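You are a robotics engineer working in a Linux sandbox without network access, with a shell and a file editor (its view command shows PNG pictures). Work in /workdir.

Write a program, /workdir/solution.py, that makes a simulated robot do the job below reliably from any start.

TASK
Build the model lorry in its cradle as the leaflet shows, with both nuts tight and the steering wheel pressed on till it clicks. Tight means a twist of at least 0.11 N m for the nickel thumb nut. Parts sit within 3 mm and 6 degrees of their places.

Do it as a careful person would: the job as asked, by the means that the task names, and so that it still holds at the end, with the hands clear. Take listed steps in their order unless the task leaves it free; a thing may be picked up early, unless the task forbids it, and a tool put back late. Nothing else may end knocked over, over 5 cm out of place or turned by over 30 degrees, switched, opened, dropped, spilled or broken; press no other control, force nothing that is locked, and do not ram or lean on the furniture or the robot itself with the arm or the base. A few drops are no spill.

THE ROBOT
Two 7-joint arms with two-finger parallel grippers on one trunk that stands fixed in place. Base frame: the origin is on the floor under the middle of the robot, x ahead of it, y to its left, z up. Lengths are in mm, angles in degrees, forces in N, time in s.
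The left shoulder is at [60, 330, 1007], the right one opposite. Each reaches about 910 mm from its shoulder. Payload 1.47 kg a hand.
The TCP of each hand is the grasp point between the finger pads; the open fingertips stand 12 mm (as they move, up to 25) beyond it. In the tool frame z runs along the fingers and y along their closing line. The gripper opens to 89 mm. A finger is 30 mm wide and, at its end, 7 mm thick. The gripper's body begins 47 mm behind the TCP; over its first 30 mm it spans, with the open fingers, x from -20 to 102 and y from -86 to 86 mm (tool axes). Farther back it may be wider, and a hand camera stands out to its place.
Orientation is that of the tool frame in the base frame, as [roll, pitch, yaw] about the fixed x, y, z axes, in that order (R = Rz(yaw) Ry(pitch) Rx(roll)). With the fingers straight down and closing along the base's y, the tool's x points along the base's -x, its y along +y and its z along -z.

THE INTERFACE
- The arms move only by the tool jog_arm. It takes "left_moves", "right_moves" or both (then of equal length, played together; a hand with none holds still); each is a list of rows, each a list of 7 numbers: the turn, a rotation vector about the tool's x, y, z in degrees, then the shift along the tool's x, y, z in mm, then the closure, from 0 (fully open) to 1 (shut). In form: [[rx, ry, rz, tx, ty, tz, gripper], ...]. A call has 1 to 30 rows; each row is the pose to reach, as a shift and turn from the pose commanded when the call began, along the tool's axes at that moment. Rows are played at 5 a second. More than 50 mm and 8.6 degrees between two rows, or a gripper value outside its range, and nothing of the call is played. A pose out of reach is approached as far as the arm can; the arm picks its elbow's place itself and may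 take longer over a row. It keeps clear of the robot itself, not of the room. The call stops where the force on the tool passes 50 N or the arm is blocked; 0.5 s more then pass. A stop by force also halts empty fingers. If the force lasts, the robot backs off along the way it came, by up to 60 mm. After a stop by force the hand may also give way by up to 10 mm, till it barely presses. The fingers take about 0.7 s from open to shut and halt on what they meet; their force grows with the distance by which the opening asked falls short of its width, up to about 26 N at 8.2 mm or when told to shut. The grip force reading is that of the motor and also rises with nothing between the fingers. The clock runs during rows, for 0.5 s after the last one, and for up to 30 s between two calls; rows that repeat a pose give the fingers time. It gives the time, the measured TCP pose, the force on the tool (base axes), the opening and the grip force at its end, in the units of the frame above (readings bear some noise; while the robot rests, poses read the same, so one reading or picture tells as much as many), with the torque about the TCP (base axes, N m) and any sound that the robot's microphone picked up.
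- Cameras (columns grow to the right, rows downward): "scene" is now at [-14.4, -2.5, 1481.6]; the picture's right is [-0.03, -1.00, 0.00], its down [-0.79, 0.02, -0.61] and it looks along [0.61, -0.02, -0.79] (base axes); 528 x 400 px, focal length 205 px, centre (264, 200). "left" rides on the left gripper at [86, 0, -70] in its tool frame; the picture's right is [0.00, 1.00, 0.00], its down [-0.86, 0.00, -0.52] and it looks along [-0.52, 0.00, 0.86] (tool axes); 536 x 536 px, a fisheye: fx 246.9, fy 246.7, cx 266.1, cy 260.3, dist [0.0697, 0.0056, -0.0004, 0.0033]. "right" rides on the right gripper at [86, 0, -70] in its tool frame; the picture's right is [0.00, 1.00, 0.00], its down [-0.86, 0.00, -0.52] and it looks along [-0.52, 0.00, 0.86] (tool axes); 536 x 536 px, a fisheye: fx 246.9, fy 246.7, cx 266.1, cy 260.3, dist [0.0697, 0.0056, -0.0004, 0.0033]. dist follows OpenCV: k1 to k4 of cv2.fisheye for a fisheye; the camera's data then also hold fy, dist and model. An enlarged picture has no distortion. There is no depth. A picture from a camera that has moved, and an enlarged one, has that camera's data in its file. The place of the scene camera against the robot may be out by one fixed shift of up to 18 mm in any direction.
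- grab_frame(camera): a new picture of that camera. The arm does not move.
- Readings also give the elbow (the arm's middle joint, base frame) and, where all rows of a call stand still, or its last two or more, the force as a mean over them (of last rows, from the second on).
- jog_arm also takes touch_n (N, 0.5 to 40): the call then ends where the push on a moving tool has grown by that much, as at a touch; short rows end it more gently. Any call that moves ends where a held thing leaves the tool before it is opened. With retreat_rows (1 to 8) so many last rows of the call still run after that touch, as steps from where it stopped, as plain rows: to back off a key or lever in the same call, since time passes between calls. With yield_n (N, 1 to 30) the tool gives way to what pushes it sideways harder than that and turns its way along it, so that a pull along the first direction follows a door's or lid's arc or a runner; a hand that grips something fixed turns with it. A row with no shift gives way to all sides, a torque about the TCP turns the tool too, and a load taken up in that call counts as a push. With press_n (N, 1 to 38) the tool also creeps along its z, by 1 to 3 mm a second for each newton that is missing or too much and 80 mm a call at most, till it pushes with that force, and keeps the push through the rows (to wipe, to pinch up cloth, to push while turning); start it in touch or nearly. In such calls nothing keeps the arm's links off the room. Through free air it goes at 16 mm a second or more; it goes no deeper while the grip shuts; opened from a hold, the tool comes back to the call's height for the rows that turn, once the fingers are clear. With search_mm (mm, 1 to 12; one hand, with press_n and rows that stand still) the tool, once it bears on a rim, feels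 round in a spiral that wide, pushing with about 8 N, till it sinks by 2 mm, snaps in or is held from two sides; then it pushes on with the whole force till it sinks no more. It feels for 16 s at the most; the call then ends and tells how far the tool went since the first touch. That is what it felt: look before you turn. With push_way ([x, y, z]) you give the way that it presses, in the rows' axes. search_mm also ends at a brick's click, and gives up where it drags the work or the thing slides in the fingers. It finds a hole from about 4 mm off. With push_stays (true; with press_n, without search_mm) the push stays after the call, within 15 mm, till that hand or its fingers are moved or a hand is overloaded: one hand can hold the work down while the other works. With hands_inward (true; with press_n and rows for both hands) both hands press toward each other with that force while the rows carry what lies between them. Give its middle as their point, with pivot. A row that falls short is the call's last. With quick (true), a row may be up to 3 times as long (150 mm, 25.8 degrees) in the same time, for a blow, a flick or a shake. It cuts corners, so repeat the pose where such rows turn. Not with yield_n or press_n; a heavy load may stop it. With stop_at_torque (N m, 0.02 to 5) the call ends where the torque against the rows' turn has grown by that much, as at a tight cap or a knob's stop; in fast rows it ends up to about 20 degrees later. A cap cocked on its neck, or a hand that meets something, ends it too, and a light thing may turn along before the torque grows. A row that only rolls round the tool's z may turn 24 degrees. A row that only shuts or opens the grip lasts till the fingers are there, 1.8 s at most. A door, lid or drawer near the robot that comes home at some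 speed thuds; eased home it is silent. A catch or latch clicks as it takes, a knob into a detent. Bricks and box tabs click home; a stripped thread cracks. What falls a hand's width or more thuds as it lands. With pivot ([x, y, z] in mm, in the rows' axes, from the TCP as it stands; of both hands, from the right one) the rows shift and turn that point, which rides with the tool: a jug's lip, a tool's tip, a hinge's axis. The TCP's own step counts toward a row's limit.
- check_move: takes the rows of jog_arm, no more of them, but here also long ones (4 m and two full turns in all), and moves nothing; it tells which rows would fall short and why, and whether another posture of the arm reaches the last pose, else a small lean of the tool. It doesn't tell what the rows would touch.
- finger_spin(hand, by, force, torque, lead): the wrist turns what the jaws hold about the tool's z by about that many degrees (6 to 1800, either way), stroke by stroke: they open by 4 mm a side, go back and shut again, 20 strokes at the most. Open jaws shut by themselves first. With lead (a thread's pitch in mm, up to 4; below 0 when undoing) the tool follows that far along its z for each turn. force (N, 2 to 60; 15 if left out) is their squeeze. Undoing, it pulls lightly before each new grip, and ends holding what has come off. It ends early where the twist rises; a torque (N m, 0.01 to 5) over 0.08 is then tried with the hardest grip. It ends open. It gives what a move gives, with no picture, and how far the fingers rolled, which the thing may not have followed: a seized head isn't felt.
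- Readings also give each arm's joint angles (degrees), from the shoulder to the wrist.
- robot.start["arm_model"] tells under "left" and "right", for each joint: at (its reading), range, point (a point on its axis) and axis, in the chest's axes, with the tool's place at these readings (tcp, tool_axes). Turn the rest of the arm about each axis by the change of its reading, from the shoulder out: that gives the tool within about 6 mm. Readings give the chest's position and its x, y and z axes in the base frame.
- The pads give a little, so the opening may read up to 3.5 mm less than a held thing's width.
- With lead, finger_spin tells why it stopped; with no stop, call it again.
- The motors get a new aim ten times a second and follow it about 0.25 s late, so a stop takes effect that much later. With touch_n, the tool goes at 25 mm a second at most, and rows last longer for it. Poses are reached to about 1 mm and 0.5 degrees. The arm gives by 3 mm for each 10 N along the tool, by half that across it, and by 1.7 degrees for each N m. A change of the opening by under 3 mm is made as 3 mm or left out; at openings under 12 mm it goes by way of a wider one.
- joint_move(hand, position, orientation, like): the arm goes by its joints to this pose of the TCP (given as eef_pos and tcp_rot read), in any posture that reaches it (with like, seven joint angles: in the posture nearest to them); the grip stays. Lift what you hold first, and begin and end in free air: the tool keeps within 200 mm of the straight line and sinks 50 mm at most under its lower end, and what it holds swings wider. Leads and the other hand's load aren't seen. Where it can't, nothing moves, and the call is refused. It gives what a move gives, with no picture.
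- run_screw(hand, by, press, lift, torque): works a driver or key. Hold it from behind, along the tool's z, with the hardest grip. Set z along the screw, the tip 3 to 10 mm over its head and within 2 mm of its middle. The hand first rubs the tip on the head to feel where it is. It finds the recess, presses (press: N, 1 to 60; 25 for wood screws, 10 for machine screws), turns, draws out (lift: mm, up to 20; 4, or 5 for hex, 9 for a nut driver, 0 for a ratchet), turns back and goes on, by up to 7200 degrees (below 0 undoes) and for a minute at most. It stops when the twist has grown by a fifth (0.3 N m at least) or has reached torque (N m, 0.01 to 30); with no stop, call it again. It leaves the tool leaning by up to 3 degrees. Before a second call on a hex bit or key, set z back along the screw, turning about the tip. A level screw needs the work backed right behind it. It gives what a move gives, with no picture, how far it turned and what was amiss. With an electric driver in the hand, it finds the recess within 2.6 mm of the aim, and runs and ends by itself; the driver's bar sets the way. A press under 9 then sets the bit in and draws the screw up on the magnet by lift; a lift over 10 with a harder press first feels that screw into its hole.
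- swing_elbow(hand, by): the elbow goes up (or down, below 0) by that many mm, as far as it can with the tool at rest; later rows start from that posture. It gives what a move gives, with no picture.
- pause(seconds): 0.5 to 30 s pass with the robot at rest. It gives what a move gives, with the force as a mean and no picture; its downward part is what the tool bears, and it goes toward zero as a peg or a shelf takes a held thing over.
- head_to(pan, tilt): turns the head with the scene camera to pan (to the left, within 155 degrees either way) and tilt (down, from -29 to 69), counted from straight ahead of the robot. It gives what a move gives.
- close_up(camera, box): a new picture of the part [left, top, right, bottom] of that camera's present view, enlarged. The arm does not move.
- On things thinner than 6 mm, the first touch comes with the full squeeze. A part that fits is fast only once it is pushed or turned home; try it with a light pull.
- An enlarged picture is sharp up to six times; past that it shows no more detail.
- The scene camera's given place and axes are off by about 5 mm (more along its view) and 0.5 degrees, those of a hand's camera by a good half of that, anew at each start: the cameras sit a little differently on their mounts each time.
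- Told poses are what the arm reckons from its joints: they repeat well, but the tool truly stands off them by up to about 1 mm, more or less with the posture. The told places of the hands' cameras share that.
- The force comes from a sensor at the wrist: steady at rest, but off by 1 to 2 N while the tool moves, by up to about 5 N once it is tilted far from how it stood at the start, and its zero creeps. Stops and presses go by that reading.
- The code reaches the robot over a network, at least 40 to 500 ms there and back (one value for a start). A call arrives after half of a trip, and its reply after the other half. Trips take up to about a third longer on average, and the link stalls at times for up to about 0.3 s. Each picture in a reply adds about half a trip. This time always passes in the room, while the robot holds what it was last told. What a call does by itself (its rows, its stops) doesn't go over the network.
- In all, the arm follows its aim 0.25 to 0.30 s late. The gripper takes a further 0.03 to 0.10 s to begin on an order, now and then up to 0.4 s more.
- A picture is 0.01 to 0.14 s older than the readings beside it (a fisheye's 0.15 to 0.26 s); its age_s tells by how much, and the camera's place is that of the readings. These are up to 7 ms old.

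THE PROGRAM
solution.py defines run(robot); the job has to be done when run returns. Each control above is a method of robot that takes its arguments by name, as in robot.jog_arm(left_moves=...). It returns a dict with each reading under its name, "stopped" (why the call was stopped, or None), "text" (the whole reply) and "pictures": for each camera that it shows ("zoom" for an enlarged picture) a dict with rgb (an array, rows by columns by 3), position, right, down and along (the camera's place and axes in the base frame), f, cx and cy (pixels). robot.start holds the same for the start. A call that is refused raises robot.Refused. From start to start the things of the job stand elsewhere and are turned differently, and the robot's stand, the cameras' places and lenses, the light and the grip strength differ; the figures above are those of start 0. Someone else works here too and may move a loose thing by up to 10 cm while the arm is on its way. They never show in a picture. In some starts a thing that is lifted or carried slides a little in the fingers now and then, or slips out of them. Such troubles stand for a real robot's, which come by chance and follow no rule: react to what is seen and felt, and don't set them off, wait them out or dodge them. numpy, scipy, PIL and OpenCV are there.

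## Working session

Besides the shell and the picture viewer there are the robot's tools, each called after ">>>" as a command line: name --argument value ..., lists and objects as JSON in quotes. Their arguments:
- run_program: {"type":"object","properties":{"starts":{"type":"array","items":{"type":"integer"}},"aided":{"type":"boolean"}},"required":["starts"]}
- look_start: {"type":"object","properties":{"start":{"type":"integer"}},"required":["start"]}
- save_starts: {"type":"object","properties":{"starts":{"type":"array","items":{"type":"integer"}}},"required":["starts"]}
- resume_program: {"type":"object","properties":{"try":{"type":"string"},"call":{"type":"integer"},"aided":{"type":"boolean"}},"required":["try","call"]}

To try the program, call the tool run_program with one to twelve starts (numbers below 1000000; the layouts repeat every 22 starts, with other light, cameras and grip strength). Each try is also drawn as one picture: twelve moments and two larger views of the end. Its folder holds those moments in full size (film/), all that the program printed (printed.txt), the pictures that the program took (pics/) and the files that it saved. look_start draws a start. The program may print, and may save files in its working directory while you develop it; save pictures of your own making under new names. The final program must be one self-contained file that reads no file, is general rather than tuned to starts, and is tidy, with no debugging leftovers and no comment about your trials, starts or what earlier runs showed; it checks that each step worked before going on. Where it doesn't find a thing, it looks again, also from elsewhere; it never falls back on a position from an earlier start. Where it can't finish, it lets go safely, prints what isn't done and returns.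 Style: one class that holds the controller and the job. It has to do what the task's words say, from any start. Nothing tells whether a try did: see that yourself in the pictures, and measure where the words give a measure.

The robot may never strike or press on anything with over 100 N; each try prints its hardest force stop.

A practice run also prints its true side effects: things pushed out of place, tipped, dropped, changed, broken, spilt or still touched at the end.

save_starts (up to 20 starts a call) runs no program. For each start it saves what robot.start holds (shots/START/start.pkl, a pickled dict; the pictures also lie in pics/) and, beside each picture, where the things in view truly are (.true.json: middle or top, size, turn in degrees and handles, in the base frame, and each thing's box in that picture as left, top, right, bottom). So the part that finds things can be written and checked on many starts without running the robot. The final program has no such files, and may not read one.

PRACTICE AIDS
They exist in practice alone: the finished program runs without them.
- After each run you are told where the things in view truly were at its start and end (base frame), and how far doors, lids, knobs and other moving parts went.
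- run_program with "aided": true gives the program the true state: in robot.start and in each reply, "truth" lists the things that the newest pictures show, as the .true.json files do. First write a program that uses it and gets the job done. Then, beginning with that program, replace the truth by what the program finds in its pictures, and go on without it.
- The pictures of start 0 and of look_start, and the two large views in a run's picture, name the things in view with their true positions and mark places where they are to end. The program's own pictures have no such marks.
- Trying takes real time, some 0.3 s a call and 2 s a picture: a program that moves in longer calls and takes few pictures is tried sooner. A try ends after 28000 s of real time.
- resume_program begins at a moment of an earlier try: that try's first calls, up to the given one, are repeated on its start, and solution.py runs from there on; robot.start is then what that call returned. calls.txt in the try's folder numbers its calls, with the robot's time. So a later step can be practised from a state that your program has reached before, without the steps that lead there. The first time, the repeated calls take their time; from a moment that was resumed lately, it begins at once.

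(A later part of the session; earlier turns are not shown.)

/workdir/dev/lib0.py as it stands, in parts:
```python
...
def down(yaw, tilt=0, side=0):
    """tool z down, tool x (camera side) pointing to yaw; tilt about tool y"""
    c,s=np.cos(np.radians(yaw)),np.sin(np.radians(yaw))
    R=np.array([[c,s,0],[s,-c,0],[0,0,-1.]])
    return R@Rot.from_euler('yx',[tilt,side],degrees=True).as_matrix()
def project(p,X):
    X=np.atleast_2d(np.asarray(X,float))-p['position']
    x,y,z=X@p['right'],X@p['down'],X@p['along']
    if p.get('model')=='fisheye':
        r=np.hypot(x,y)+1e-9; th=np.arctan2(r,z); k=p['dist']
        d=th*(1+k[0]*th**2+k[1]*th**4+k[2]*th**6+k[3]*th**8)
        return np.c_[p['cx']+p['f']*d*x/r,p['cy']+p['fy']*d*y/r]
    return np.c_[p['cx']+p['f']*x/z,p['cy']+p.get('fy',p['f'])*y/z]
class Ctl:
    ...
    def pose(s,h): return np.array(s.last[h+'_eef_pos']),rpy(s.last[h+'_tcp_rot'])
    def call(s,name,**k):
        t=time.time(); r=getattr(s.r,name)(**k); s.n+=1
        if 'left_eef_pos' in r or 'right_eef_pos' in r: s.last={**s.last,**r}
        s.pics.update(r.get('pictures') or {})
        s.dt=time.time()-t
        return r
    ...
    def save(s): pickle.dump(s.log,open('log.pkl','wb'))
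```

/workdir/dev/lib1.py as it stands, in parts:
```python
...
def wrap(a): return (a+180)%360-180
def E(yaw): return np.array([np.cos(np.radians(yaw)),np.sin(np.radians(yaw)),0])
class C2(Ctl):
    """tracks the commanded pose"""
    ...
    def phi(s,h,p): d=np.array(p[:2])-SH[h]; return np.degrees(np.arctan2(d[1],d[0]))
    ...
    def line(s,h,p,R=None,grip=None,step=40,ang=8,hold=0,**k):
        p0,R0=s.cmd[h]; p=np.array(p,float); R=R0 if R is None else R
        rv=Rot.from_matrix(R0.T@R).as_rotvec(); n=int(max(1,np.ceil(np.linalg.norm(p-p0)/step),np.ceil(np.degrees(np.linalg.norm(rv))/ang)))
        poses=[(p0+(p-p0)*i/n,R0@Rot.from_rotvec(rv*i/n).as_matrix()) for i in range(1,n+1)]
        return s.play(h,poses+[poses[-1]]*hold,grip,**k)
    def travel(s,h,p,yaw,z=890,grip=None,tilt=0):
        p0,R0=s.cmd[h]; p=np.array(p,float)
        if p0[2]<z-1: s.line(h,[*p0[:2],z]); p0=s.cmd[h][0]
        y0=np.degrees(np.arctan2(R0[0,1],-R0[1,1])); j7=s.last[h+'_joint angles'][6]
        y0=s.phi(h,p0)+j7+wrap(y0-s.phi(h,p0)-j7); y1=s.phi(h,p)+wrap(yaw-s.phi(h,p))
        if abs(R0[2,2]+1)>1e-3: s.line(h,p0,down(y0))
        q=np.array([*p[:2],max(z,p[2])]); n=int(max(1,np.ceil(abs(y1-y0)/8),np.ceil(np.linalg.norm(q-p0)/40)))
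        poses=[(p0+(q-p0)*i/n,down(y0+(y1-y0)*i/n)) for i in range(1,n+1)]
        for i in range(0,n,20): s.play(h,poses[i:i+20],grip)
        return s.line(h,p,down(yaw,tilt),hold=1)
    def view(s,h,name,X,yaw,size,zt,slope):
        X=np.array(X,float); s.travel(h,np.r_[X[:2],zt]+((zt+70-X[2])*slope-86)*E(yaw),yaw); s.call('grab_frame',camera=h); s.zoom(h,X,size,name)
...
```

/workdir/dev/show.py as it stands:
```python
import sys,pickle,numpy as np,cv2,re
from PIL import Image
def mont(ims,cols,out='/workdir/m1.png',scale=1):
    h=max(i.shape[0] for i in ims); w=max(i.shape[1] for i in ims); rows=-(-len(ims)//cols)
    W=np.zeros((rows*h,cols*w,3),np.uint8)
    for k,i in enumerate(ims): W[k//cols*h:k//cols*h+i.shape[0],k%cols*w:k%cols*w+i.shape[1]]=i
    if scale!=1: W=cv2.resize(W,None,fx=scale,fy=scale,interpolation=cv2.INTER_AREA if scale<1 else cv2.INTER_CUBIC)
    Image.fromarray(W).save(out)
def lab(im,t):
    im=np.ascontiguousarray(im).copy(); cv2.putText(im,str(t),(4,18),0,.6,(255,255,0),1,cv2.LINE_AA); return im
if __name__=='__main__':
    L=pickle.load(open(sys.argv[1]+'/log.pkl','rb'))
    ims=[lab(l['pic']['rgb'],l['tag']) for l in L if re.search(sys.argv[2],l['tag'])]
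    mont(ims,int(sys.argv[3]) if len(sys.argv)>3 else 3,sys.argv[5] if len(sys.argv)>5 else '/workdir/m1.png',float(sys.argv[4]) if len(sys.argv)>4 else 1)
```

View /workdir/m1.png

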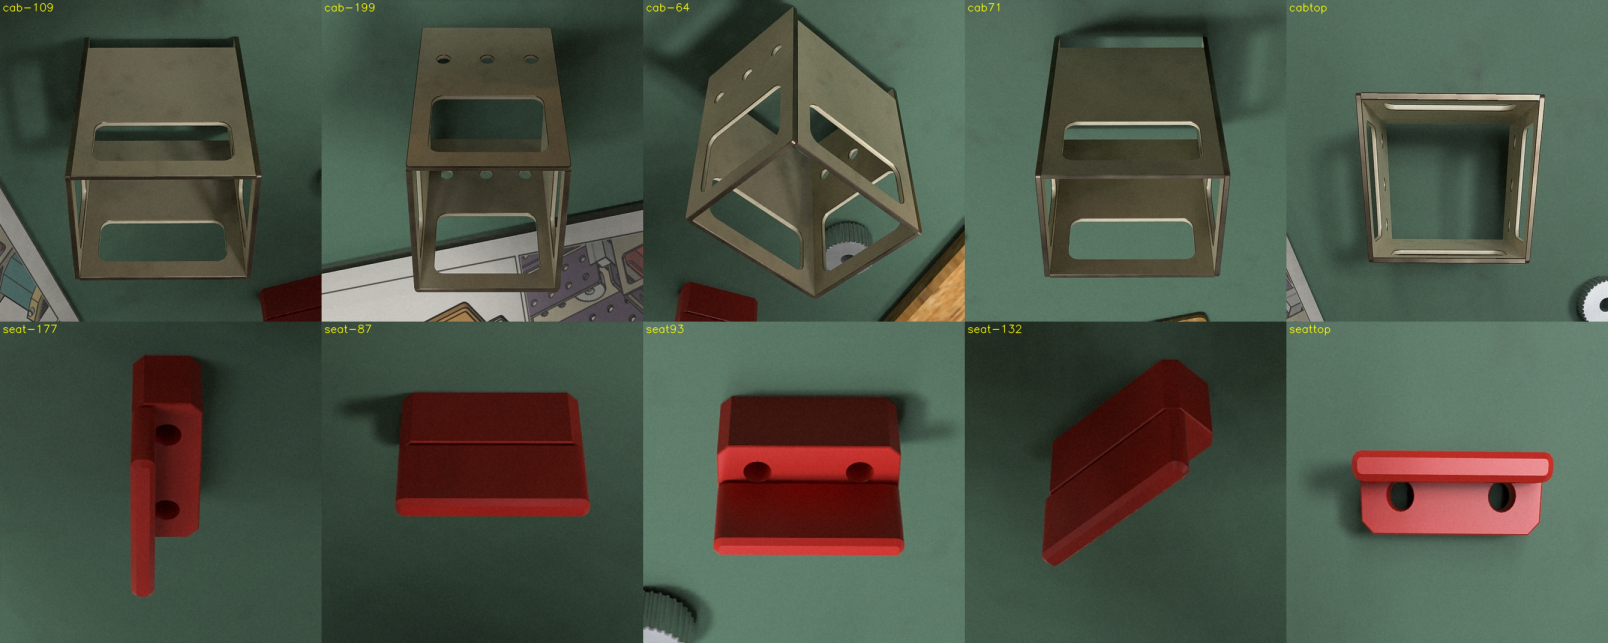

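```bash
cd /workdir
cat > dev/cal0.py <<'EOF'
import sys; sys.path.insert(0,'/workdir/dev')
from lib0 import *
import cv2
from scipy.optimize import least_squares
def cam(p,d):
    A=np.array([p['right'],p['down'],p['along']]).T
    q=dict(p); q['position']=p['position']+A@d[:3]; B=A@Rot.from_rotvec(np.radians(d[3:6])).as_matrix()
    q['right'],q['down'],q['along']=B.T
    if len(d)>6: q['f']=p['f']*(1+d[6]/100)
    return q
def ray(p,uv):
    uv=np.atleast_2d(uv); return ((uv[:,0]-p['cx'])/p['f'])[:,None]*p['right']+((uv[:,1]-p['cy'])/p['f'])[:,None]*p['down']+p['along']
def onplane(p,uv,z):
    r=ray(p,uv); return p['position']+r*((z-p['position'][2])/r[:,2])[:,None]
def warp(p,O,ex,ey,nx,ny,res,interp=cv2.INTER_CUBIC):
    u,v=np.meshgrid((np.arange(nx)-(nx-1)/2)*res,-(np.arange(ny)-(ny-1)/2)*res)
    X=np.array(O)+u[...,None]*ex+v[...,None]*ey
    uv=project(p,X.reshape(-1,3)).reshape(ny,nx,2).astype(np.float32)
    return cv2.remap(p['rgb'],uv[...,0],uv[...,1],interp),X
def calibrate(P,O,yaw,nf=6):
    ex=np.array([np.cos(np.radians(yaw)),np.sin(np.radians(yaw)),0]); ey=np.cross([0,0,1],ex)
    d=np.zeros(nf); z=O[2]; res=.33
    for it,sr in enumerate((36,9,4)):
        W=[]
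        for p in P:
            im,X=warp(cam(p,d),[O[0],O[1],z],ex,ey,640,240,res); g=np.log(im.mean(2).astype(np.float32)+5)
            W.append((cv2.GaussianBlur(g,(0,0),1)-cv2.GaussianBlur(g,(0,0),6),im.sum(2)>0))
        obs=[]
        for ci,(u,v) in enumerate([(u,v) for u in range(110,540,42) for v in (95,120,145)]):
            t=W[0][0][v-24:v+25,u-36:u+37]
            for k,(g,m) in enumerate(W):
                if not m[v-24-sr:v+25+sr,u-36-sr:u+37+sr].all(): continue
                r=cv2.matchTemplate(g[v-24-sr:v+25+sr,u-36-sr:u+37+sr],t,cv2.TM_CCOEFF_NORMED); j,i=np.unravel_index(r.argmax(),r.shape)
                if r.max()<.5 or not(0<i<2*sr and 0<j<2*sr): continue
                du=i-sr+.5*(r[j,i-1]-r[j,i+1])/(r[j,i-1]-2*r[j,i]+r[j,i+1]); dv=j-sr+.5*(r[j-1,i]-r[j+1,i])/(r[j-1,i]-2*r[j,i]+r[j+1,i])
                obs.append((ci,k,*project(cam(P[k],d),X[v,u]+du*res*ex-dv*res*ey)[0]))
        obs=np.array(obs); ci=obs[:,0].astype(int); kk=obs[:,1].astype(int)
        def f(x,full=False):
            Y=np.zeros((len(obs),2))
            for k,p in enumerate(P): Y[kk==k]=onplane(cam(p,x[1:]),obs[kk==k,2:],x[0])[:,:2]
            M=np.array([np.bincount(ci,Y[:,a])/np.maximum(np.bincount(ci),1) for a in(0,1)]).T
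            return Y-M[ci] if full else np.r_[(Y-M[ci]).ravel(),x[1:4]*.1,(x[0]-O[2])*.01]
        s=least_squares(f,np.r_[z,d],loss='soft_l1',f_scale=.3); z=s.x[0]; d=s.x[1:]
        R=f(s.x,True); print(len(obs),'z',z.round(2),d.round(3),'rms',R.std().round(3))
    for k in range(len(P)): print(k,(kk==k).sum(),R[kk==k].mean(0).round(2),R[kk==k].std(0).round(2))
    return d,z
if __name__=='__main__':
    L=pickle.load(open('runs/006_start8/log.pkl','rb')); P=[l['pic'] for l in L if l['tag'].startswith('cal') and l['hand']=='left']
    print({k:v for k,v in P[0].items() if k!='rgb'})
    d,z=calibrate(P,[478,45,748],-91)
    calibrate(P,[478,45,748],-91,7)
EOF
python3 dev/cal0.py
```

```text
{'position': array([375. ,  48.3, 921.2]), 'right': array([ 1.720e-02,  9.998e-01, -7.000e-04]), 'down': array([ 0.8573, -0.0143,  0.5145]), 'along': array([ 0.5144, -0.0094, -0.8575]), 'f': 468.4, 'cx': 271.8, 'cy': 269.9, 'age_s': 0.254}
462 z 748.96 [-1.073 -0.324 -0.484 -0.216  0.03   0.256] rms 0.15
462 z 748.95 [-1.04  -0.342 -0.486 -0.221  0.021  0.254] rms 0.152
462 z 748.95 [-1.04  -0.341 -0.486 -0.221  0.021  0.254] rms 0.152
0 33 [0.09 0.27] [0.1  0.05]
1 33 [-0.12  0.2 ] [0.02 0.04]
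2 33 [-0.08 -0.04] [0.03 0.09]
3 33 [0.2  0.08] [0.   0.05]
4 33 [ 0.2  -0.28] [0.02 0.09]
5 33 [-0.    0.07] [0.02 0.04]
6 33 [-0.06 -0.06] [0.03 0.09]
7 33 [0.06 0.02] [0.01 0.05]
8 33 [ 0.04 -0.16] [0.02 0.07]
9 33 [ 0.18 -0.08] [0.02 0.03]
10 33 [-0.24  0.12] [0.03 0.04]
11 33 [-0.24  0.04] [0.01 0.03]
12 33 [-0.08 -0.21] [0.04 0.07]
13 33 [0.03 0.04] [0.02 0.03]
462 z 749.32 [-1.065 -0.109 -0.385 -0.209  0.028  0.256 -0.187] rms 0.15
462 z 749.17 [-1.043 -0.205 -0.434 -0.214  0.021  0.255 -0.106] rms 0.151
462 z 749.17 [-1.041 -0.201 -0.433 -0.213  0.021  0.255 -0.109] rms 0.152
0 33 [0.09 0.27] [0.1  0.05]
1 33 [-0.12  0.2 ] [0.02 0.04]
2 33 [-0.08 -0.04] [0.04 0.09]
3 33 [0.2  0.08] [0.   0.05]
4 33 [ 0.2  -0.28] [0.03 0.09]
5 33 [-0.    0.07] [0.02 0.05]
6 33 [-0.06 -0.06] [0.03 0.09]
7 33 [0.07 0.02] [0.01 0.04]
8 33 [ 0.04 -0.16] [0.02 0.07]
9 33 [ 0.18 -0.08] [0.02 0.02]
10 33 [-0.24  0.12] [0.03 0.04]
11 33 [-0.23  0.04] [0.01 0.03]
12 33 [-0.08 -0.22] [0.04 0.07]
13 33 [0.03 0.04] [0.02 0.03]
```

```bash
cd /workdir; cat > dev/meas.py <<'EOF'
import sys; sys.path.insert(0,'/workdir/dev')
from cal0 import *
from show import mont,lab
from lib1 import E
D={'left':np.array([-1.04,-0.341,-0.486,-0.221,0.021,0.254])}
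def load(*runs):
    out={}
    for r in runs:
        for l in pickle.load(open(f'/workdir/runs/{r}/log.pkl','rb')):
            out[l['hand'][0]+':'+l['tag']]=cam(l['pic'],D.get(l['hand'],np.zeros(6)))
    return out
def sheet(p,O,ex,ey,w,h,res,step=5,gamma=1,u0=0,v0=0):
    """plane through O with ticks; window centred at (u0,v0)"""
    nx,ny=int(w/res)+1,int(h/res)+1
    im,_=warp(p,np.array(O,float)+u0*ex+v0*ey,ex,ey,nx,ny,res)
    im=(255*(im/255.)**gamma).astype(np.uint8); ov=im.copy()
    for u in np.arange(np.ceil((u0-w/2)/step)*step,u0+w/2+1e-6,step):
        x=int(round((u-u0)/res+(nx-1)/2)); cv2.line(ov,(x,0),(x,ny),(255,255,255),1)
        if round(u/step)%2==0: cv2.putText(im,'%g'%u,(x-8,ny-4),0,.38,(255,255,0),1,cv2.LINE_AA)
    for v in np.arange(np.ceil((v0-h/2)/step)*step,v0+h/2+1e-6,step):
        y=int(round(-(v-v0)/res+(ny-1)/2)); cv2.line(ov,(0,y),(nx,y),(255,255,255),1)
        if round(v/step)%2==0: cv2.putText(im,'%g'%v,(2,y+4),0,.38,(255,255,0),1,cv2.LINE_AA)
    return cv2.addWeighted(im,.8,ov,.2,0)
Z=np.array([0,0,1.])
EOF
cat > /tmp/a.py <<'EOF'
import sys; sys.path.insert(0,'/workdir/dev')
from meas import *
L=load('005_start8','006_start8')
# chassis: holes -> plane height and pose
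ex=E(-102+180); ey=np.cross(Z,ex); O=np.array([330,-21,0.])
P=[p for k,p in L.items() if 'chassis' in k and 'top' in k]+[p for k,p in L.items() if 'chassis' in k and ('obl0' in k or 'obl2' in k)]
for z in np.arange(762,770,.5):
    W=[warp(p,O+z*Z,ex,ey,800,160,.25)[0].astype(np.float32) for p in P]
    M=[w.sum(2)>0 for w in W]; G=[np.log(w.mean(2)+5) for w in W]; G=[(g-cv2.GaussianBlur(g,(0,0),10))*cv2.erode(m.astype(np.uint8),np.ones((41,41))) for g,m in zip(G,M)]
    print(z,(np.sum(G,0)**2).sum().round())
EOF
python3 /tmp/a.py
```

```text
762.0 177550.0
762.5 184401.0
763.0 178595.0
763.5 142765.0
764.0 125388.0
764.5 102204.0
765.0 94933.0
765.5 81335.0
766.0 65952.0
766.5 66742.0
767.0 65516.0
767.5 63671.0
768.0 66701.0
768.5 65195.0
769.0 70023.0
769.5 67415.0
```

```bash
cd /workdir; cat > /tmp/a.py <<'EOF'
import sys; sys.path.insert(0,'/workdir/dev')
from meas import *
L=load('005_start8','006_start8')
ex=E(-102+180); ey=np.cross(Z,ex); O=np.array([330,-21,0.])
P=[p for k,p in L.items() if 'chassis' in k and 'top' in k]
pts=[]
for p in P:
    im,X=warp(p,O+762.5*Z,ex,ey,2200,500,.1)
    m=((im.max(2)<60)&(im.sum(2)>0)).astype(np.uint8); n,lb,st,ce=cv2.connectedComponentsWithStats(cv2.morphologyEx(m,cv2.MORPH_OPEN,np.ones((9,9))))
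    pts+=[((c[0]-1099.5)*.1,-(c[1]-249.5)*.1,np.sqrt(s[4]/np.pi)*.2) for c,s in zip(ce[1:],st[1:]) if 1000<s[4]<1700]
pts=np.array(pts); print(len(pts),np.median(pts[:,2]))
def f(x):
    c,s=np.cos(x[2]),np.sin(x[2]); u=c*(pts[:,0]-x[0])+s*(pts[:,1]-x[1]); v=-s*(pts[:,0]-x[0])+c*(pts[:,1]-x[1])
    return np.r_[u-x[3]*np.round(u/x[3]),v-x[4]*np.round(v/x[4])]
s=least_squares(f,[0,0,0,12.7,12.7],loss='soft_l1',f_scale=.2); print(s.x,f(s.x).std())
O=O+s.x[0]*ex+s.x[1]*ey; yaw=78+np.degrees(s.x[2]); print(O,yaw); ex=E(yaw); ey=np.cross(Z,ex)
print([k for k in L if 'chas' in k and 'chassis' not in k])
ims=[sheet(L['l:chas-181_-65'],O+740*Z,ex,Z,110,60,.14,u0=55,v0=30,gamma=.6),sheet(L['l:chas-181_65'],O+740*Z,ex,Z,110,60,.14,u0=-55,v0=30,gamma=.6)]
sd=np.sign((L['l:chas-181_65']['position']-O)@ey)
ims+=[sheet(L['l:chas-181_-65'],O+740*Z+22*sd*ey,ex,Z,110,36,.14,u0=55,v0=12,gamma=.5),sheet(L['l:chas-181_65'],O+740*Z+22*sd*ey,ex,Z,110,36,.14,u0=-55,v0=12,gamma=.5)]
ims+=[sheet(L['l:chassis-65_top0'],O+762.5*Z,ex,ey,110,55,.14,u0=55),sheet(L['l:chassis65_top0'],O+762.5*Z,ex,ey,110,55,.14,u0=-55)]
mont([ims[i] for i in (1,0,3,2,5,4)],2)
EOF
python3 /tmp/a.py
```

```text
116 3.9790360615671934
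[ 5.38256911e-01 -1.98149350e-01  3.08741109e-03  1.26969026e+01
  1.26530319e+01] 0.4403684356853803
[330.30572922 -20.51470286   0.        ] 78.1768956248853
['l:chas-181_-65', 'l:chas-181_0', 'l:chas-181_65', 'l:chas-91_-65', 'l:chas-91_0', 'l:chas-91_65', 'l:chas89_-65', 'l:chas89_0', 'l:chas89_65']
```

View /workdir/m1.png

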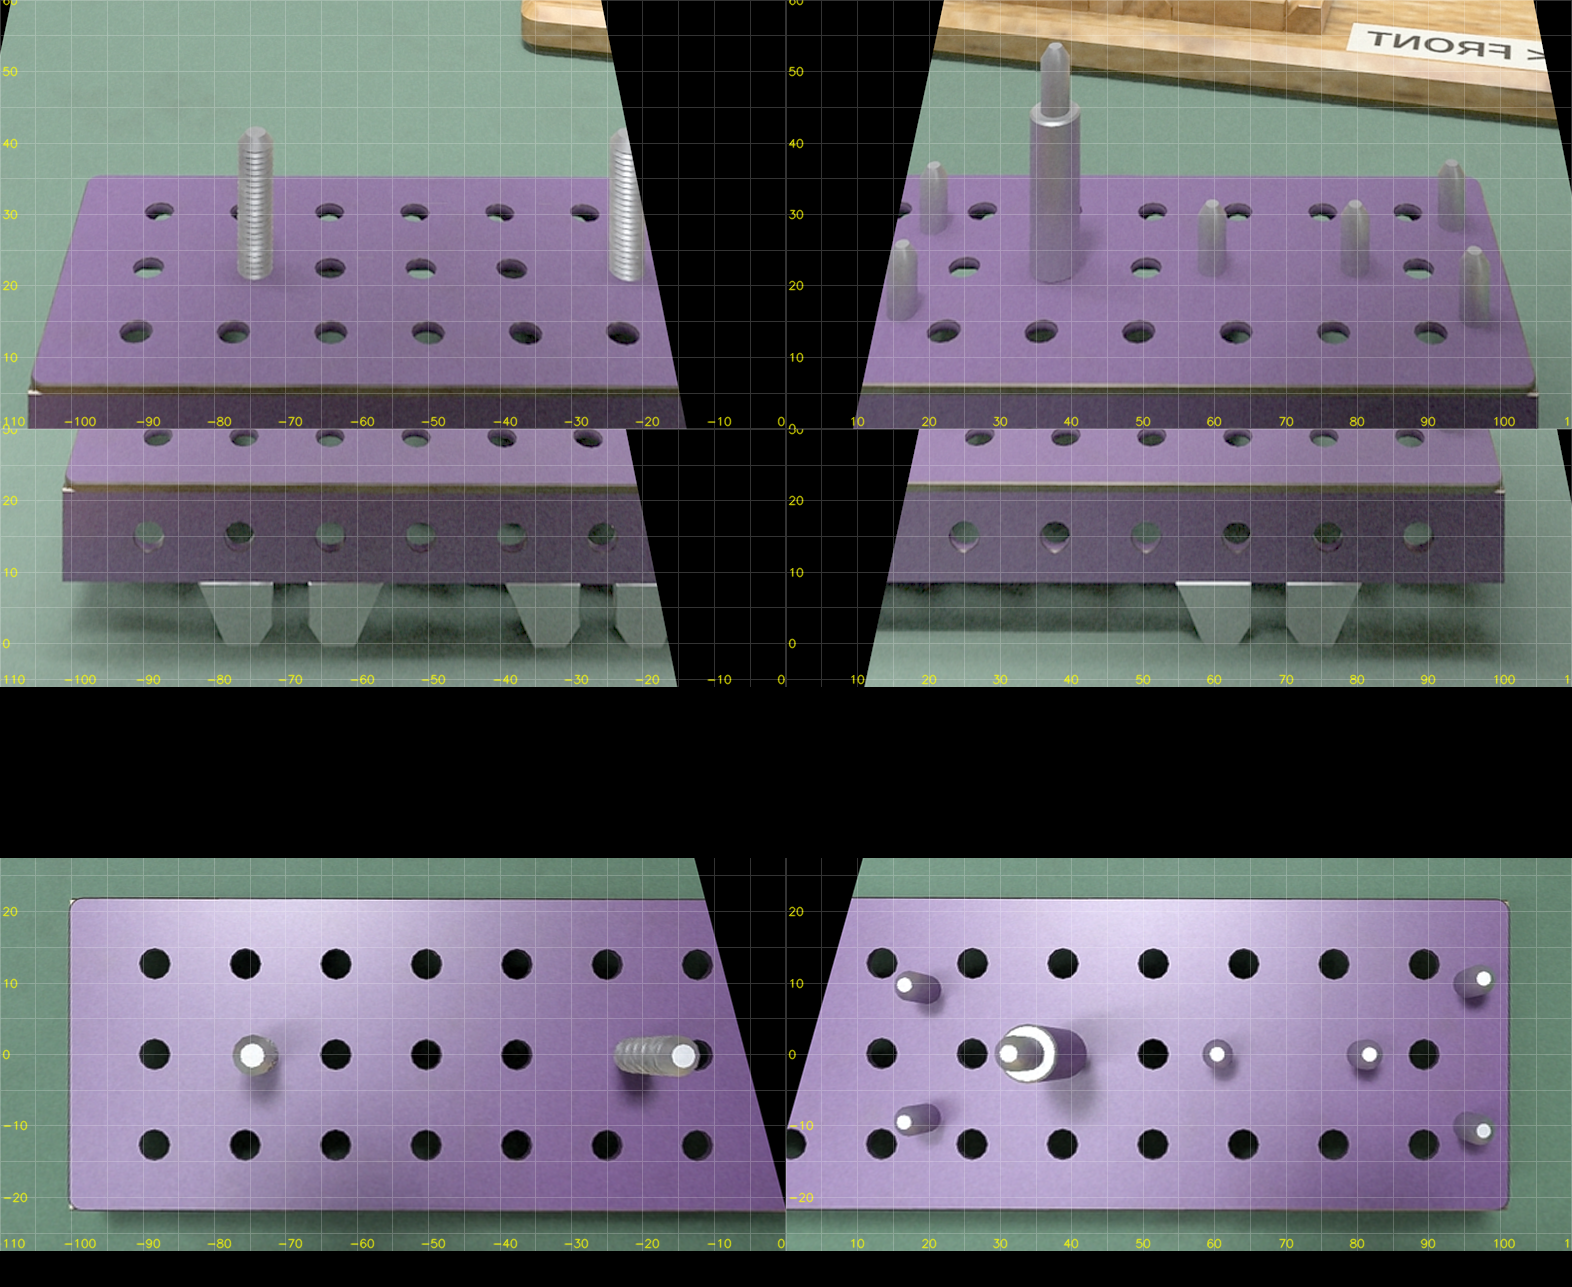

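```bash
cd /workdir; cat > /tmp/a.py <<'EOF'
import sys; sys.path.insert(0,'/workdir/dev')
from meas import *
L=load('005_start8','006_start8')
ex=E(78.1); ey=np.cross(Z,ex); O=np.array([330.3,-20.5,0.])
T=np.zeros((500,2200),np.float32)
for i in range(-7,8):
    for j in(-1,1): cv2.circle(T,(int(round((1099.5+127*i)*16)),int(round((249.5+127*j)*16))),20*16,1,-1,cv2.LINE_AA,4)
T=cv2.GaussianBlur(T,(0,0),2)
for k,p in L.items():
    if 'chas' not in k: continue
    im,X=warp(p,O+762.3*Z,ex,ey,2200,500,.1); m=cv2.erode((im.sum(2)>0).astype(np.uint8),np.ones((61,61)))
    f=im.astype(np.float32); g=np.log((f[...,0]+f[...,2])+5); g=(cv2.GaussianBlur(g,(0,0),25)-g)*m
    r=cv2.matchTemplate(g,T[25:-25,25:-25],cv2.TM_CCORR); j,i=np.unravel_index(r.argmax(),r.shape)
    print(k,'yaw %.0f'%np.degrees(np.arctan2(-p['down'][1],-p['down'][0])),np.round(p['position']),'off',round((i-25)*.1,1),round(-(j-25)*.1,1))
P=[l['pic'] for l in pickle.load(open('runs/005_start8/log.pkl','rb')) if l['tag'].startswith('cradle0')]
calibrate(P,[478,45,748],-91)
EOF
python3 /tmp/a.py; grep -v SHORT runs/006_start8/log.txt | sed -n '98,128p' | cut -c1-170| sed 's/w 88.7 F \[[^]]*\]//' | awk 'NR%3==0'
```

```text
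l:chassis-65_top0 yaw 168 [343.  42. 896.] off 0.5 0.1
l:chassis-65_obl0 yaw 168 [218.  69. 896.] off 0.3 0.4
l:chassis-65_obl1 yaw -102 [318. -82. 896.] off -0.6 -0.1
l:chassis-65_top2 yaw -12 [345.  45. 895.] off -0.3 0.0
l:chassis-65_obl2 yaw -13 [469.  18. 896.] off 0.1 0.6
l:chassis-65_obl3 yaw 77 [369. 170. 896.] off 0.8 -0.1
l:chassis0_top0 yaw 168 [330. -21. 895.] off 0.2 0.2
l:chassis0_obl0 yaw 168 [205.   5. 896.] off -0.2 0.1
l:chassis0_obl1 yaw -102 [ 303. -146.  895.] off -0.1 0.5
l:chassis0_top2 yaw -12 [331. -18. 896.] off -0.5 -0.1
l:chassis0_obl2 yaw -12 [457. -46. 897.] off 0.0 0.1
l:chassis0_obl3 yaw 78 [356. 108. 895.] off 0.2 0.4
l:chassis65_top0 yaw 167 [316. -84. 896.] off 0.4 -0.1
l:chassis65_obl0 yaw 168 [191. -58. 896.] off -0.2 -0.4
l:chassis65_obl1 yaw -102 [ 291. -210.  896.] off -0.4 -0.1
l:chassis65_top2 yaw -13 [318. -83. 895.] off -0.5 -0.2
l:chassis65_obl2 yaw -12 [ 443. -109.  895.] off 0.1 -0.9
l:chassis65_obl3 yaw 78 [342.  42. 896.] off 0.6 0.0
l:chas-181_-65 yaw 168 [159.  82. 886.] off -0.4 -0.2
l:chas-181_0 yaw 168 [146.  19. 886.] off -0.1 0.1
l:chas-181_65 yaw 168 [132. -45. 886.] off -0.4 -0.3
l:chas-91_-65 yaw -103 [ 305. -140.  887.] off -0.4 0.1
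l:chas-91_0 yaw -103 [ 292. -204.  887.] off -0.4 -0.2
l:chas-91_65 yaw -103 [ 278. -268.  887.] off -0.4 -0.2
l:chas89_-65 yaw 78 [382. 228. 886.] off -0.7 0.3
l:chas89_0 yaw 78 [369. 164. 886.] off -0.7 -0.1
l:chas89_65 yaw 78 [355. 101. 886.] off -0.2 -0.3
90 z 749.44 [-2.13   0.06  -0.659 -0.164  0.313  0.133] rms 0.061
108 z 749.71 [-2.084  0.191 -0.889 -0.168  0.297  0.122] rms 0.072
108 z 749.71 [-2.084  0.193 -0.889 -0.168  0.297  0.122] rms 0.071
0 27 [-0.  0.] [0.01 0.03]
1 27 [0.11 0.04] [0.02 0.06]
2 27 [-0.03 -0.08] [0.01 0.07]
3 27 [-0.08  0.03] [0.01 0.05]
140 left [356.   99.5 890.2] err [0.4 0.1 0.2] [-0.2  0.  -0.1]  None [73.8, -14.8, -35.4, 143.2, -11.0, 49.4, 100.8] 
145 left [365.  142.4 890.4] err [0.4 0.5 0.4] [-0.3 -0.   0.1]  None [67.6, -19.0, -35.5, 146.3, -14.0, 50.0, 120.8] 
150 left [350.8  78.7 890.2] err [-0.3  0.4  0.2] [-0.3 -0.   0.1]  None [73.7, -12.2, -32.5, 141.5, -8.4, 48.9, 125.4] 
155 left [338.   14.6 890.3] err [ 0.4 -0.1  0.3] [-0.3 -0.   0.1]  None [75.2, -4.1, -26.5, 134.6, -2.1, 48.8, 128.3] 
158 left [598.8 -72.  850.7] err [-0.  -0.5  0.7] [-0.2  0.1 -0.1]  None [40.3, 47.7, -6.0, 66.4, 5.0, 66.1, -74.8] 
163 left [558.1  10.8 850.3] err [-0.4 -0.4  0.3] [-0.  -0.1  0.2]  None [27.1, 30.2, 6.7, 95.7, -4.1, 54.2, -163.6] 
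168 left [647.9 -68.6 848.4] err [-0.6 -0.2 -1.6] [-0.2  0.1 -0.1]  None [38.9, 62.5, -12.9, 41.1, 11.9, 77.3, -33.8] 
173 left [641.5  50.8 850.4] err [ 0.3 -0.7  0.4] [ 0.   0.  -0.2]  None [51.1, 47.4, -38.1, 76.6, 29.8, 66.0, 80.8] 
178 left [648.6  71.4 890.5] err [0.6 0.1 0.5] [-0.2  0.2  0.1]  None [28.6, 38.5, -7.1, 75.4, 5.0, 66.5, -88.0] 
183 left [536.4 104.9 890.3] err [ 0.3 -0.6  0.3] [-0.1 -0.2 -0.2]  None [22.5, 15.2, 3.0, 110.9, -0.9, 53.7, -151.3] 
```

```bash
cd /workdir; python3 - <<'EOF'
s=open('dev/cal0.py').read()
a=s.index("        def f(x,full=False):"); b=s.index("if __name__")
s=s[:a]+'''        def f(x,full=False):
            Y=np.zeros((len(obs),2)); V=x[1+nf:].reshape(-1,4)
            for k,p in enumerate(P):
                q=cam(p,x[1:1+nf]); q['position']=q['position']+V[k,:3]; y=onplane(q,obs[kk==k,2:],x[0])[:,:2]
                Y[kk==k]=y+np.radians(V[k,3])*np.c_[-(y[:,1]-O[1]),y[:,0]-O[0]]
            M=np.array([np.bincount(ci,Y[:,a])/np.maximum(np.bincount(ci),1) for a in(0,1)]).T
            return Y-M[ci] if full else np.r_[(Y-M[ci]).ravel()/.03,x[1:4]/2,(x[0]-O[2])/10,(V/[.15,.15,.15,.04]).ravel()]
        s=least_squares(f,np.r_[z,d,np.zeros(4*len(P))],loss='soft_l1',f_scale=2); z=s.x[0]; d=s.x[1:1+nf]
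        R=f(s.x,True)
    print(len(obs),'z',z.round(2),d.round(3),'rms',R.std().round(3),'sd',np.sqrt(np.diag(np.linalg.inv(s.jac.T@s.jac)))[:1+nf].round(2))
    if show: print(s.x[1+nf:].reshape(-1,4).round(2))
    return d,z
'''
s=s.replace("nf=6):","nf=6,show=False):")
open('dev/cal0.py','w').write(s)
EOF
cat > /tmp/a.py <<'EOF'
import sys; sys.path.insert(0,'/workdir/dev')
from meas import *
P=[l['pic'] for l in pickle.load(open('runs/005_start8/log.pkl','rb')) if l['tag'].startswith('cradle0')]
calibrate(P,[478,45,748],-91,show=True)
P=[l['pic'] for l in pickle.load(open('runs/006_start8/log.pkl','rb')) if l['tag'].startswith('cal') and l['hand']=='left']
calibrate(P,[478,45,748],-91,show=True)
calibrate(P,[478,45,748],-91,7)
calibrate(P[::4],[478,45,748],-91)
calibrate(P[1::4],[478,45,748],-91)
EOF
python3 /tmp/a.py
```

```text
108 z 748.67 [-1.881 -0.364 -0.112 -0.172  0.27   0.155] rms 0.012 sd [1.97 0.19 1.02 1.69 0.02 0.04 0.06]
[[-0.01 -0.01  0.17 -0.01]
 [ 0.04  0.09 -0.27 -0.02]
 [ 0.03 -0.06  0.28  0.01]
 [-0.06 -0.02 -0.18  0.02]]
462 z 748.83 [-1.53  -0.306 -0.116 -0.182  0.158  0.223] rms 0.02 sd [1.98 0.14 1.02 1.68 0.01 0.05 0.08]
[[-0.01 -0.25  0.01 -0.09]
 [ 0.14 -0.15 -0.06 -0.03]
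 [ 0.   -0.04  0.33 -0.04]
 [-0.23 -0.09  0.23 -0.  ]
 [-0.17  0.06  0.5   0.01]
 [ 0.01 -0.06  0.05  0.  ]
 [ 0.01  0.18 -0.13  0.05]
 [-0.05  0.02 -0.16 -0.01]
 [-0.23  0.21 -0.3   0.06]
 [-0.11  0.1   0.   -0.02]
 [ 0.2  -0.17 -0.13  0.03]
 [ 0.31  0.01  0.04 -0.02]
 [ 0.13  0.14 -0.08  0.03]
 [ 0.03  0.03 -0.04  0.  ]]
462 z 748.59 [-1.555 -0.505 -0.239 -0.204  0.165  0.222  0.143] rms 0.02 sd [1.99 0.14 1.03 1.68 0.02 0.05 0.08 0.08]
132 z 756.45 [-1.833  3.66   2.112 -0.179  0.257  0.203] rms 0.018 sd [5.25 2.21 2.71 2.39 0.02 0.66 1.09]
132 z 764.68 [-0.154  2.495  1.994 -0.146 -0.883  2.036] rms 0.014 sd [9.21 1.85 1.95 2.29 0.03 1.32 2.18]
```

```bash
cd /workdir; sed -i "s/j7=s.last\[h+'_joint angles'\]\[6\]/j7=s.last[h+'_joint angles'][6]*(1 if h=='left' else -1)/" dev/lib1.py
sed -i "s/D={'left':np.array(.*/D={'left':np.array([-1.65,-0.32,-0.11,-0.18,0.195,0.2])}/" dev/meas.py
cat > solution.py <<'EOF'
import sys,os; sys.path.insert(0,'/workdir/dev')
from lib1 import *
def run(robot):
    c=C2(robot)
    c.travel('left',[350,400,1080],-100)
    h='right'
    c.travel(h,[450,-150,1000],-110)
    def norm():
        p,R=c.cmd[h]; j=c.last[h+'_joint angles']; ph=c.phi(h,p)
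        r=c.call('joint_move',hand=h,position=list(map(float,p)),orientation=[float(v) for v in Rot.from_matrix(R).as_euler('xyz',degrees=True)],like=[float(ph),0,0,j[3],0,60,float(-wrap(np.degrees(np.arctan2(R[1,0],R[0,0]))-ph))])
        c.p('norm',j,r[h+'_joint angles'])
    norm()
    for yaw in (-91,-1,44,89,134):
        for sl,zt in((0.6,850),(0.2,900)):
            c.view(h,f'cal{yaw}_{sl}',[478,45,748],yaw,200,zt,sl)
    B=np.array([354,-246,753.])
    for yaw in (-74,16,106,61): c.view(h,f'bed{yaw}',B,yaw,125,800,1.7)
    for d in (-1,1):
        P=B+50*d*E(16)+24*E(106)+[0,0,8]
        c.view(h,f'posttop{d}',P,16,30,810,0); c.view(h,f'postobl{d}',P,-74,35,810,.8); c.view(h,f'postobl2{d}',P,-29 if d>0 else -119,35,810,.8)
    c.view(h,'bedtop',B,106,125,860,0)
    for yaw in (-91,-1,89,44): c.view(h,f'rack{yaw}',[520,-188,755],yaw,150,825,1.0)
    c.view(h,f'racktop',[520,-188,755],-91,150,880,0)
    c.view(h,f'nutside',[482,-95,745],-120,35,800,1.5)
    c.save()
    # the hand, seen by itself and from the head
    c.travel(h,[400,-380,860],-100)
    for g in (0,.3,.6,.8,1):
        c.line(h,[400,-380,860],grip=g,hold=5); c.call('grab_frame',camera=h)
        r=c.call('close_up',camera=h,box=[116,200,416,500]); c.log.append(dict(tag=f'own{g}',hand=h,pic=r['pictures']['zoom'],pos=c.last[h+'_eef_pos'],rot=c.last[h+'_tcp_rot'],w=c.last[h+'_gripper_width']))
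    c.travel(h,[450,-50,1150],0)
    for nm,R in (('front',down(0,35)),('side',down(90,0,-35))):
      for g in ((0,.5,1) if nm=='front' else (0.5,)):
        c.line(h,[450,-50,1100],R,grip=g,hold=5); c.call('grab_frame',camera='scene')
        p,Q=c.pose(h); cc=project(c.pics['scene'],p-Q[:,2]*75)[0]
        r=c.call('close_up',camera='scene',box=[int(cc[0]-66),int(cc[1]-50),int(cc[0]+66),int(cc[1]+50)]); c.log.append(dict(tag=f'{nm}{g}',hand='scene',pic=r['pictures']['zoom'],pos=c.last[h+'_eef_pos'],rot=c.last[h+'_tcp_rot'],w=c.last[h+'_gripper_width']))
    c.travel(h,[400,-400,1080],-90); c.save()
    h='left'
    for n,X,yaws,size in (('roof',[479,290,747],(-108,-18),70),('steer',[312,177,744],(-100,),30),('wheel',[326,271,759],(-119,-29),90),('rad',[373,144,757],(4,-86),50),('bon',[469,209,755],(16,-74),55),('seat',[602,109,753],(-87,-177),45),('cab',[620,-10,769],(-109,-199),80)):
        for yaw in yaws: c.view(h,f'{n}side{yaw}',X,yaw,size,825 if n in('cab','seat') else 803,1.9)
    c.save()
EOF
```

```text
(no output)
```

>>> run_program --starts '[8]'

```text
start 8: the program ran to its end; ended at 254 s after 238 calls; force stops 0; side effects: none; picture: runs/007_start8/film.png
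truly, at the start (base frame, mm): wheel set middle [326.0, 271.0, 759.0], turned -119.0 degrees; wheel set middle [771.0, 276.0, 759.0], turned 124.0 degrees; wheel set middle [601.0, 199.0, 759.0], turned 95.0 degrees; lorry chassis middle [330.0, -21.0, 767.0], turned -102.0 degrees; brass radiator middle [373.0, 144.0, 757.0], turned 4.0 degrees; teal bonnet middle [469.0, 209.0, 755.0], turned 16.0 degrees; red seat middle [602.0, 109.0, 753.0], turned -87.0 degrees; cream cab middle [620.0, -10.0, 769.0], turned 71.0 degrees; teal cab roof middle [479.0, 290.0, 747.0], turned 162.0 degrees; load bed middle [354.0, -246.0, 753.0], turned -164.0 degrees; side board middle [482.0, -187.0, 758.0], turned -91.0 degrees; side board middle [518.0, -188.0, 758.0], turned -91.0 degrees; end board middle [554.0, -189.0, 758.0], turned -91.0 degrees; end board middle [590.0, -190.0, 758.0], turned -91.0 degrees; steering wheel middle [312.0, 177.0, 744.0], turned 77.0 degrees; nickel thumb nut middle [482.0, -95.0, 745.0], turned 57.0 degrees
truly, at the end (base frame, mm): wheel set middle [326.0, 271.0, 759.0], turned -119.0 degrees; wheel set middle [771.0, 276.0, 759.0], turned 124.0 degrees; wheel set middle [601.0, 199.0, 759.0], turned 95.0 degrees; lorry chassis middle [331.0, -21.0, 767.0], turned -102.0 degrees; brass radiator middle [373.0, 144.0, 757.0], turned 4.0 degrees; teal bonnet middle [469.0, 209.0, 755.0], turned 16.0 degrees; cream cab middle [620.0, -10.0, 769.0], turned 71.0 degrees; teal cab roof middle [479.0, 290.0, 747.0], turned 162.0 degrees; load bed middle [354.0, -246.0, 753.0], turned -164.0 degrees; side board middle [482.0, -187.0, 758.0], turned -91.0 degrees; side board middle [518.0, -188.0, 758.0], turned -91.0 degrees; end board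 middle [554.0, -189.0, 758.0], turned -91.0 degrees; end board middle [590.0, -190.0, 758.0], turned -91.0 degrees; nickel thumb nut middle [482.0, -95.0, 745.0], turned 57.0 degrees; nickel thumb nut middle [571.0, 52.0, 745.0], turned 169.0 degrees; board holder middle [536.0, -189.0, 746.0], turned -91.0 degrees
```

```bash
cd /workdir; grep -c SHORT runs/007_start8/log.txt; grep norm runs/007_start8/log.txt; grep -B1 SHORT runs/007_start8/log.txt | grep -v SHORT| cut -c1-170 | head -5; cat > /tmp/a.py <<'EOF'
import sys; sys.path.insert(0,'/workdir/dev')
from meas import *
import meas
P=[l['pic'] for l in pickle.load(open('runs/007_start8/log.pkl','rb')) if l['tag'].startswith('cal')]
d,z=calibrate(P,[478,45,748],-91); meas.D['right']=d
s=open('dev/meas.py').read()
if "'right'" not in s: open('dev/meas.py','w').write(s.replace("D={","D={'right':np.array(%s),"%d.round(3).tolist()))
L=load('007_start8')
O=np.array([354,-246,740.]); ex=E(16); ey=np.cross(Z,ex)
sd=-1
ims=[sheet(L['r:bedtop'],O+8*Z,ex,ey,124,68,.16),sheet(L['r:bed-74'],O-25*ey,ex,Z,124,68,.16,v0=20,gamma=.7)]
ims+=[np.hstack([sheet(L['r:posttop1'],O+26*Z,ex,ey,24,24,.06,2,u0=48,v0=22)[:,:388],sheet(L['r:posttop-1'],O+26*Z,ex,ey,24,24,.06,2,u0=-48,v0=22)[:,:388]])]
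ims+=[np.hstack([cv2.resize(L[k]['rgb'],(388,388)) for k in('r:postobl1','r:postobl21')])]
ims+=[sheet(L['r:bed16'],O+55*ex,ey,Z,80,44,.11,v0=15,gamma=.7),sheet(L['r:bed106'],O+29*ey,ex,Z,124,68,.16,v0=20,gamma=.7)]
mont(ims,2)
EOF
python3 /tmp/a.py
```

```text
0
norm [49.6, -9.7, -23.2, 121.1, -4.1, 67.8, 138.2] [23.7, -8.8, 1.0, 121.0, 0.2, 67.7, 134.6]
330 z 746.6 [-0.943 -1.803 -1.334  0.171 -0.173 -0.137] rms 0.019 sd [2.15 0.16 1.11 1.83 0.01 0.06 0.09]
```

View /workdir/m1.png

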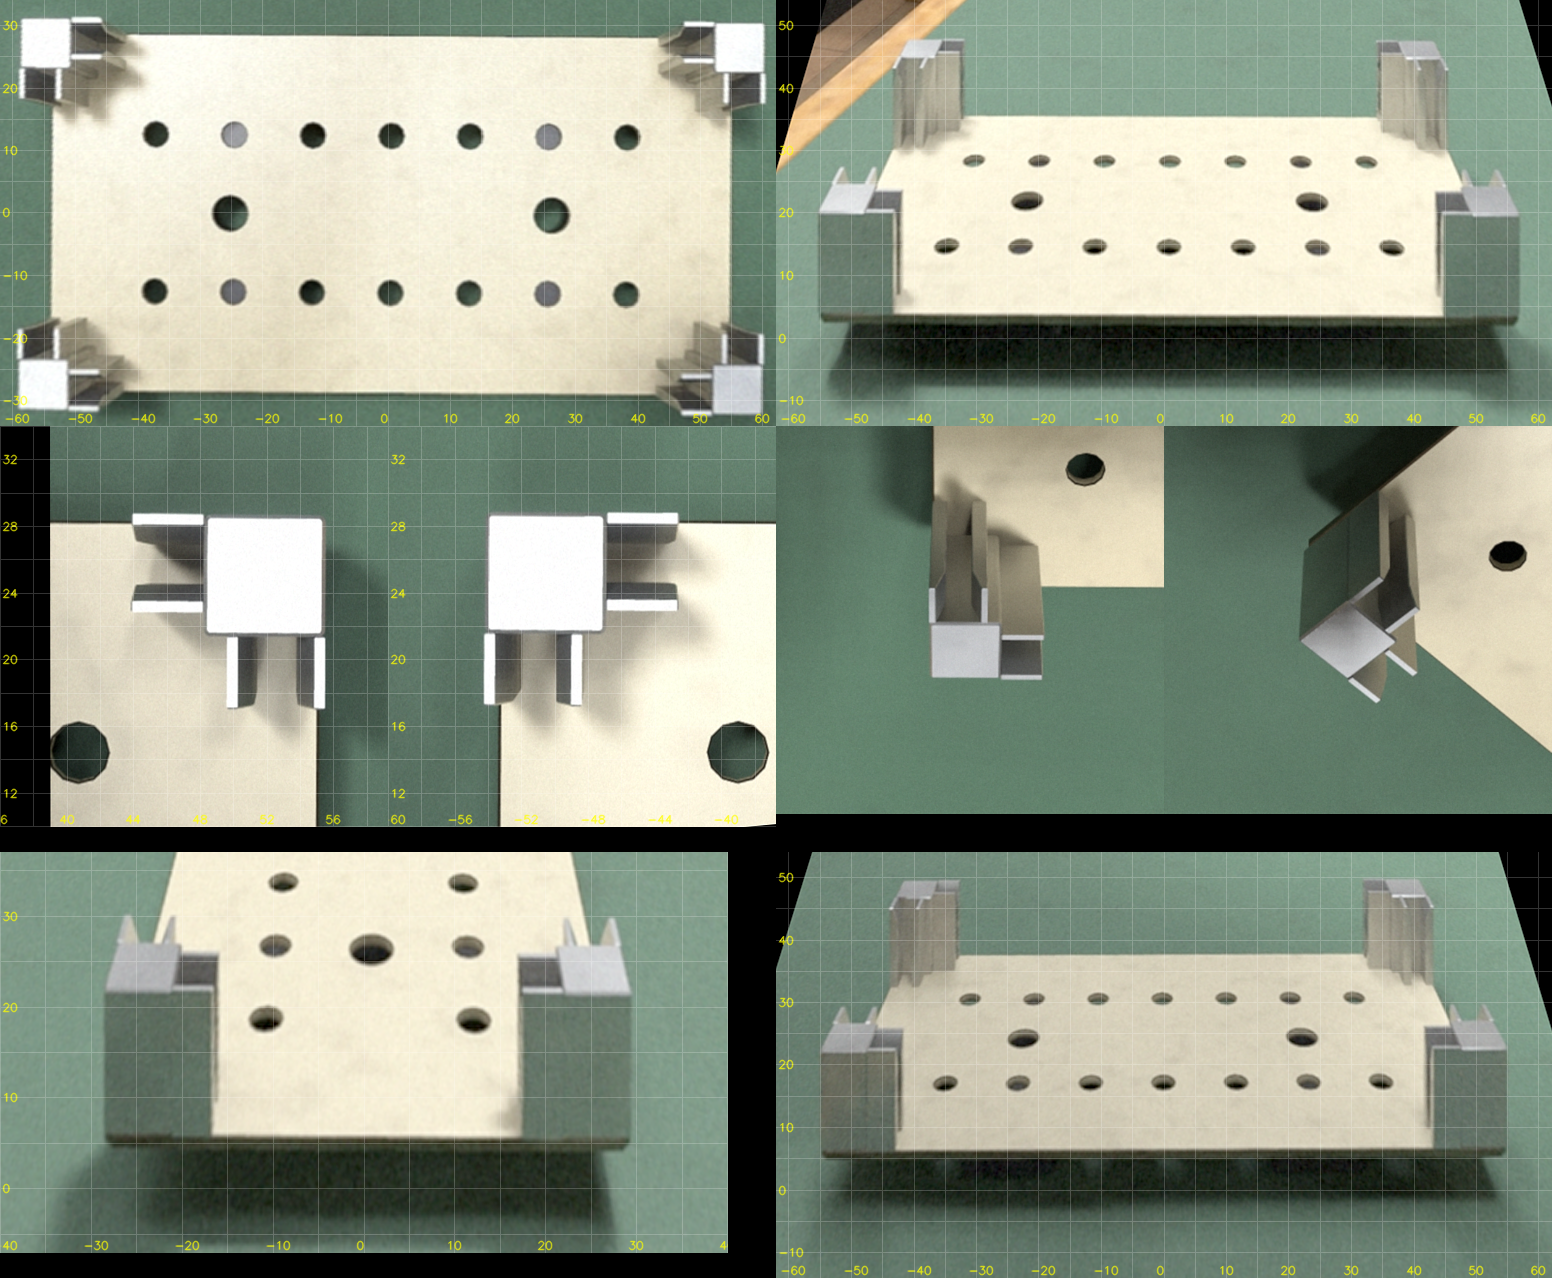

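```bash
cd /workdir; cat > /tmp/a.py <<'EOF'
import sys; sys.path.insert(0,'/workdir/dev')
from meas import *
import meas
LL=pickle.load(open('runs/007_start8/log.pkl','rb')); a=[];b=[]
for l in LL:
    R=rpy(l['rot']); p=np.array(l['pos'])
    if l['tag'] in('own0','own0.6','own1'): a.append(lab(sheet(cam(l['pic'],D['right']),p+15*R[:,0],R[:,1],-R[:,2],70,75,.17,gamma=.45,u0=32,v0=8),l['w']))
    if l['tag'].startswith('front'): b.append(lab(sheet(l['pic'],p,R[:,1],-R[:,2],206,220,.5,10,gamma=.6,v0=75),l['w']))
    if l['tag'].startswith('side'): b.append(sheet(l['pic'],p,R[:,0],-R[:,2],206,220,.5,10,gamma=.6,v0=75,u0=30))
mont(a+[a[0]*0]+b,4)
EOF
python3 /tmp/a.py
```

```text
(no output)
```

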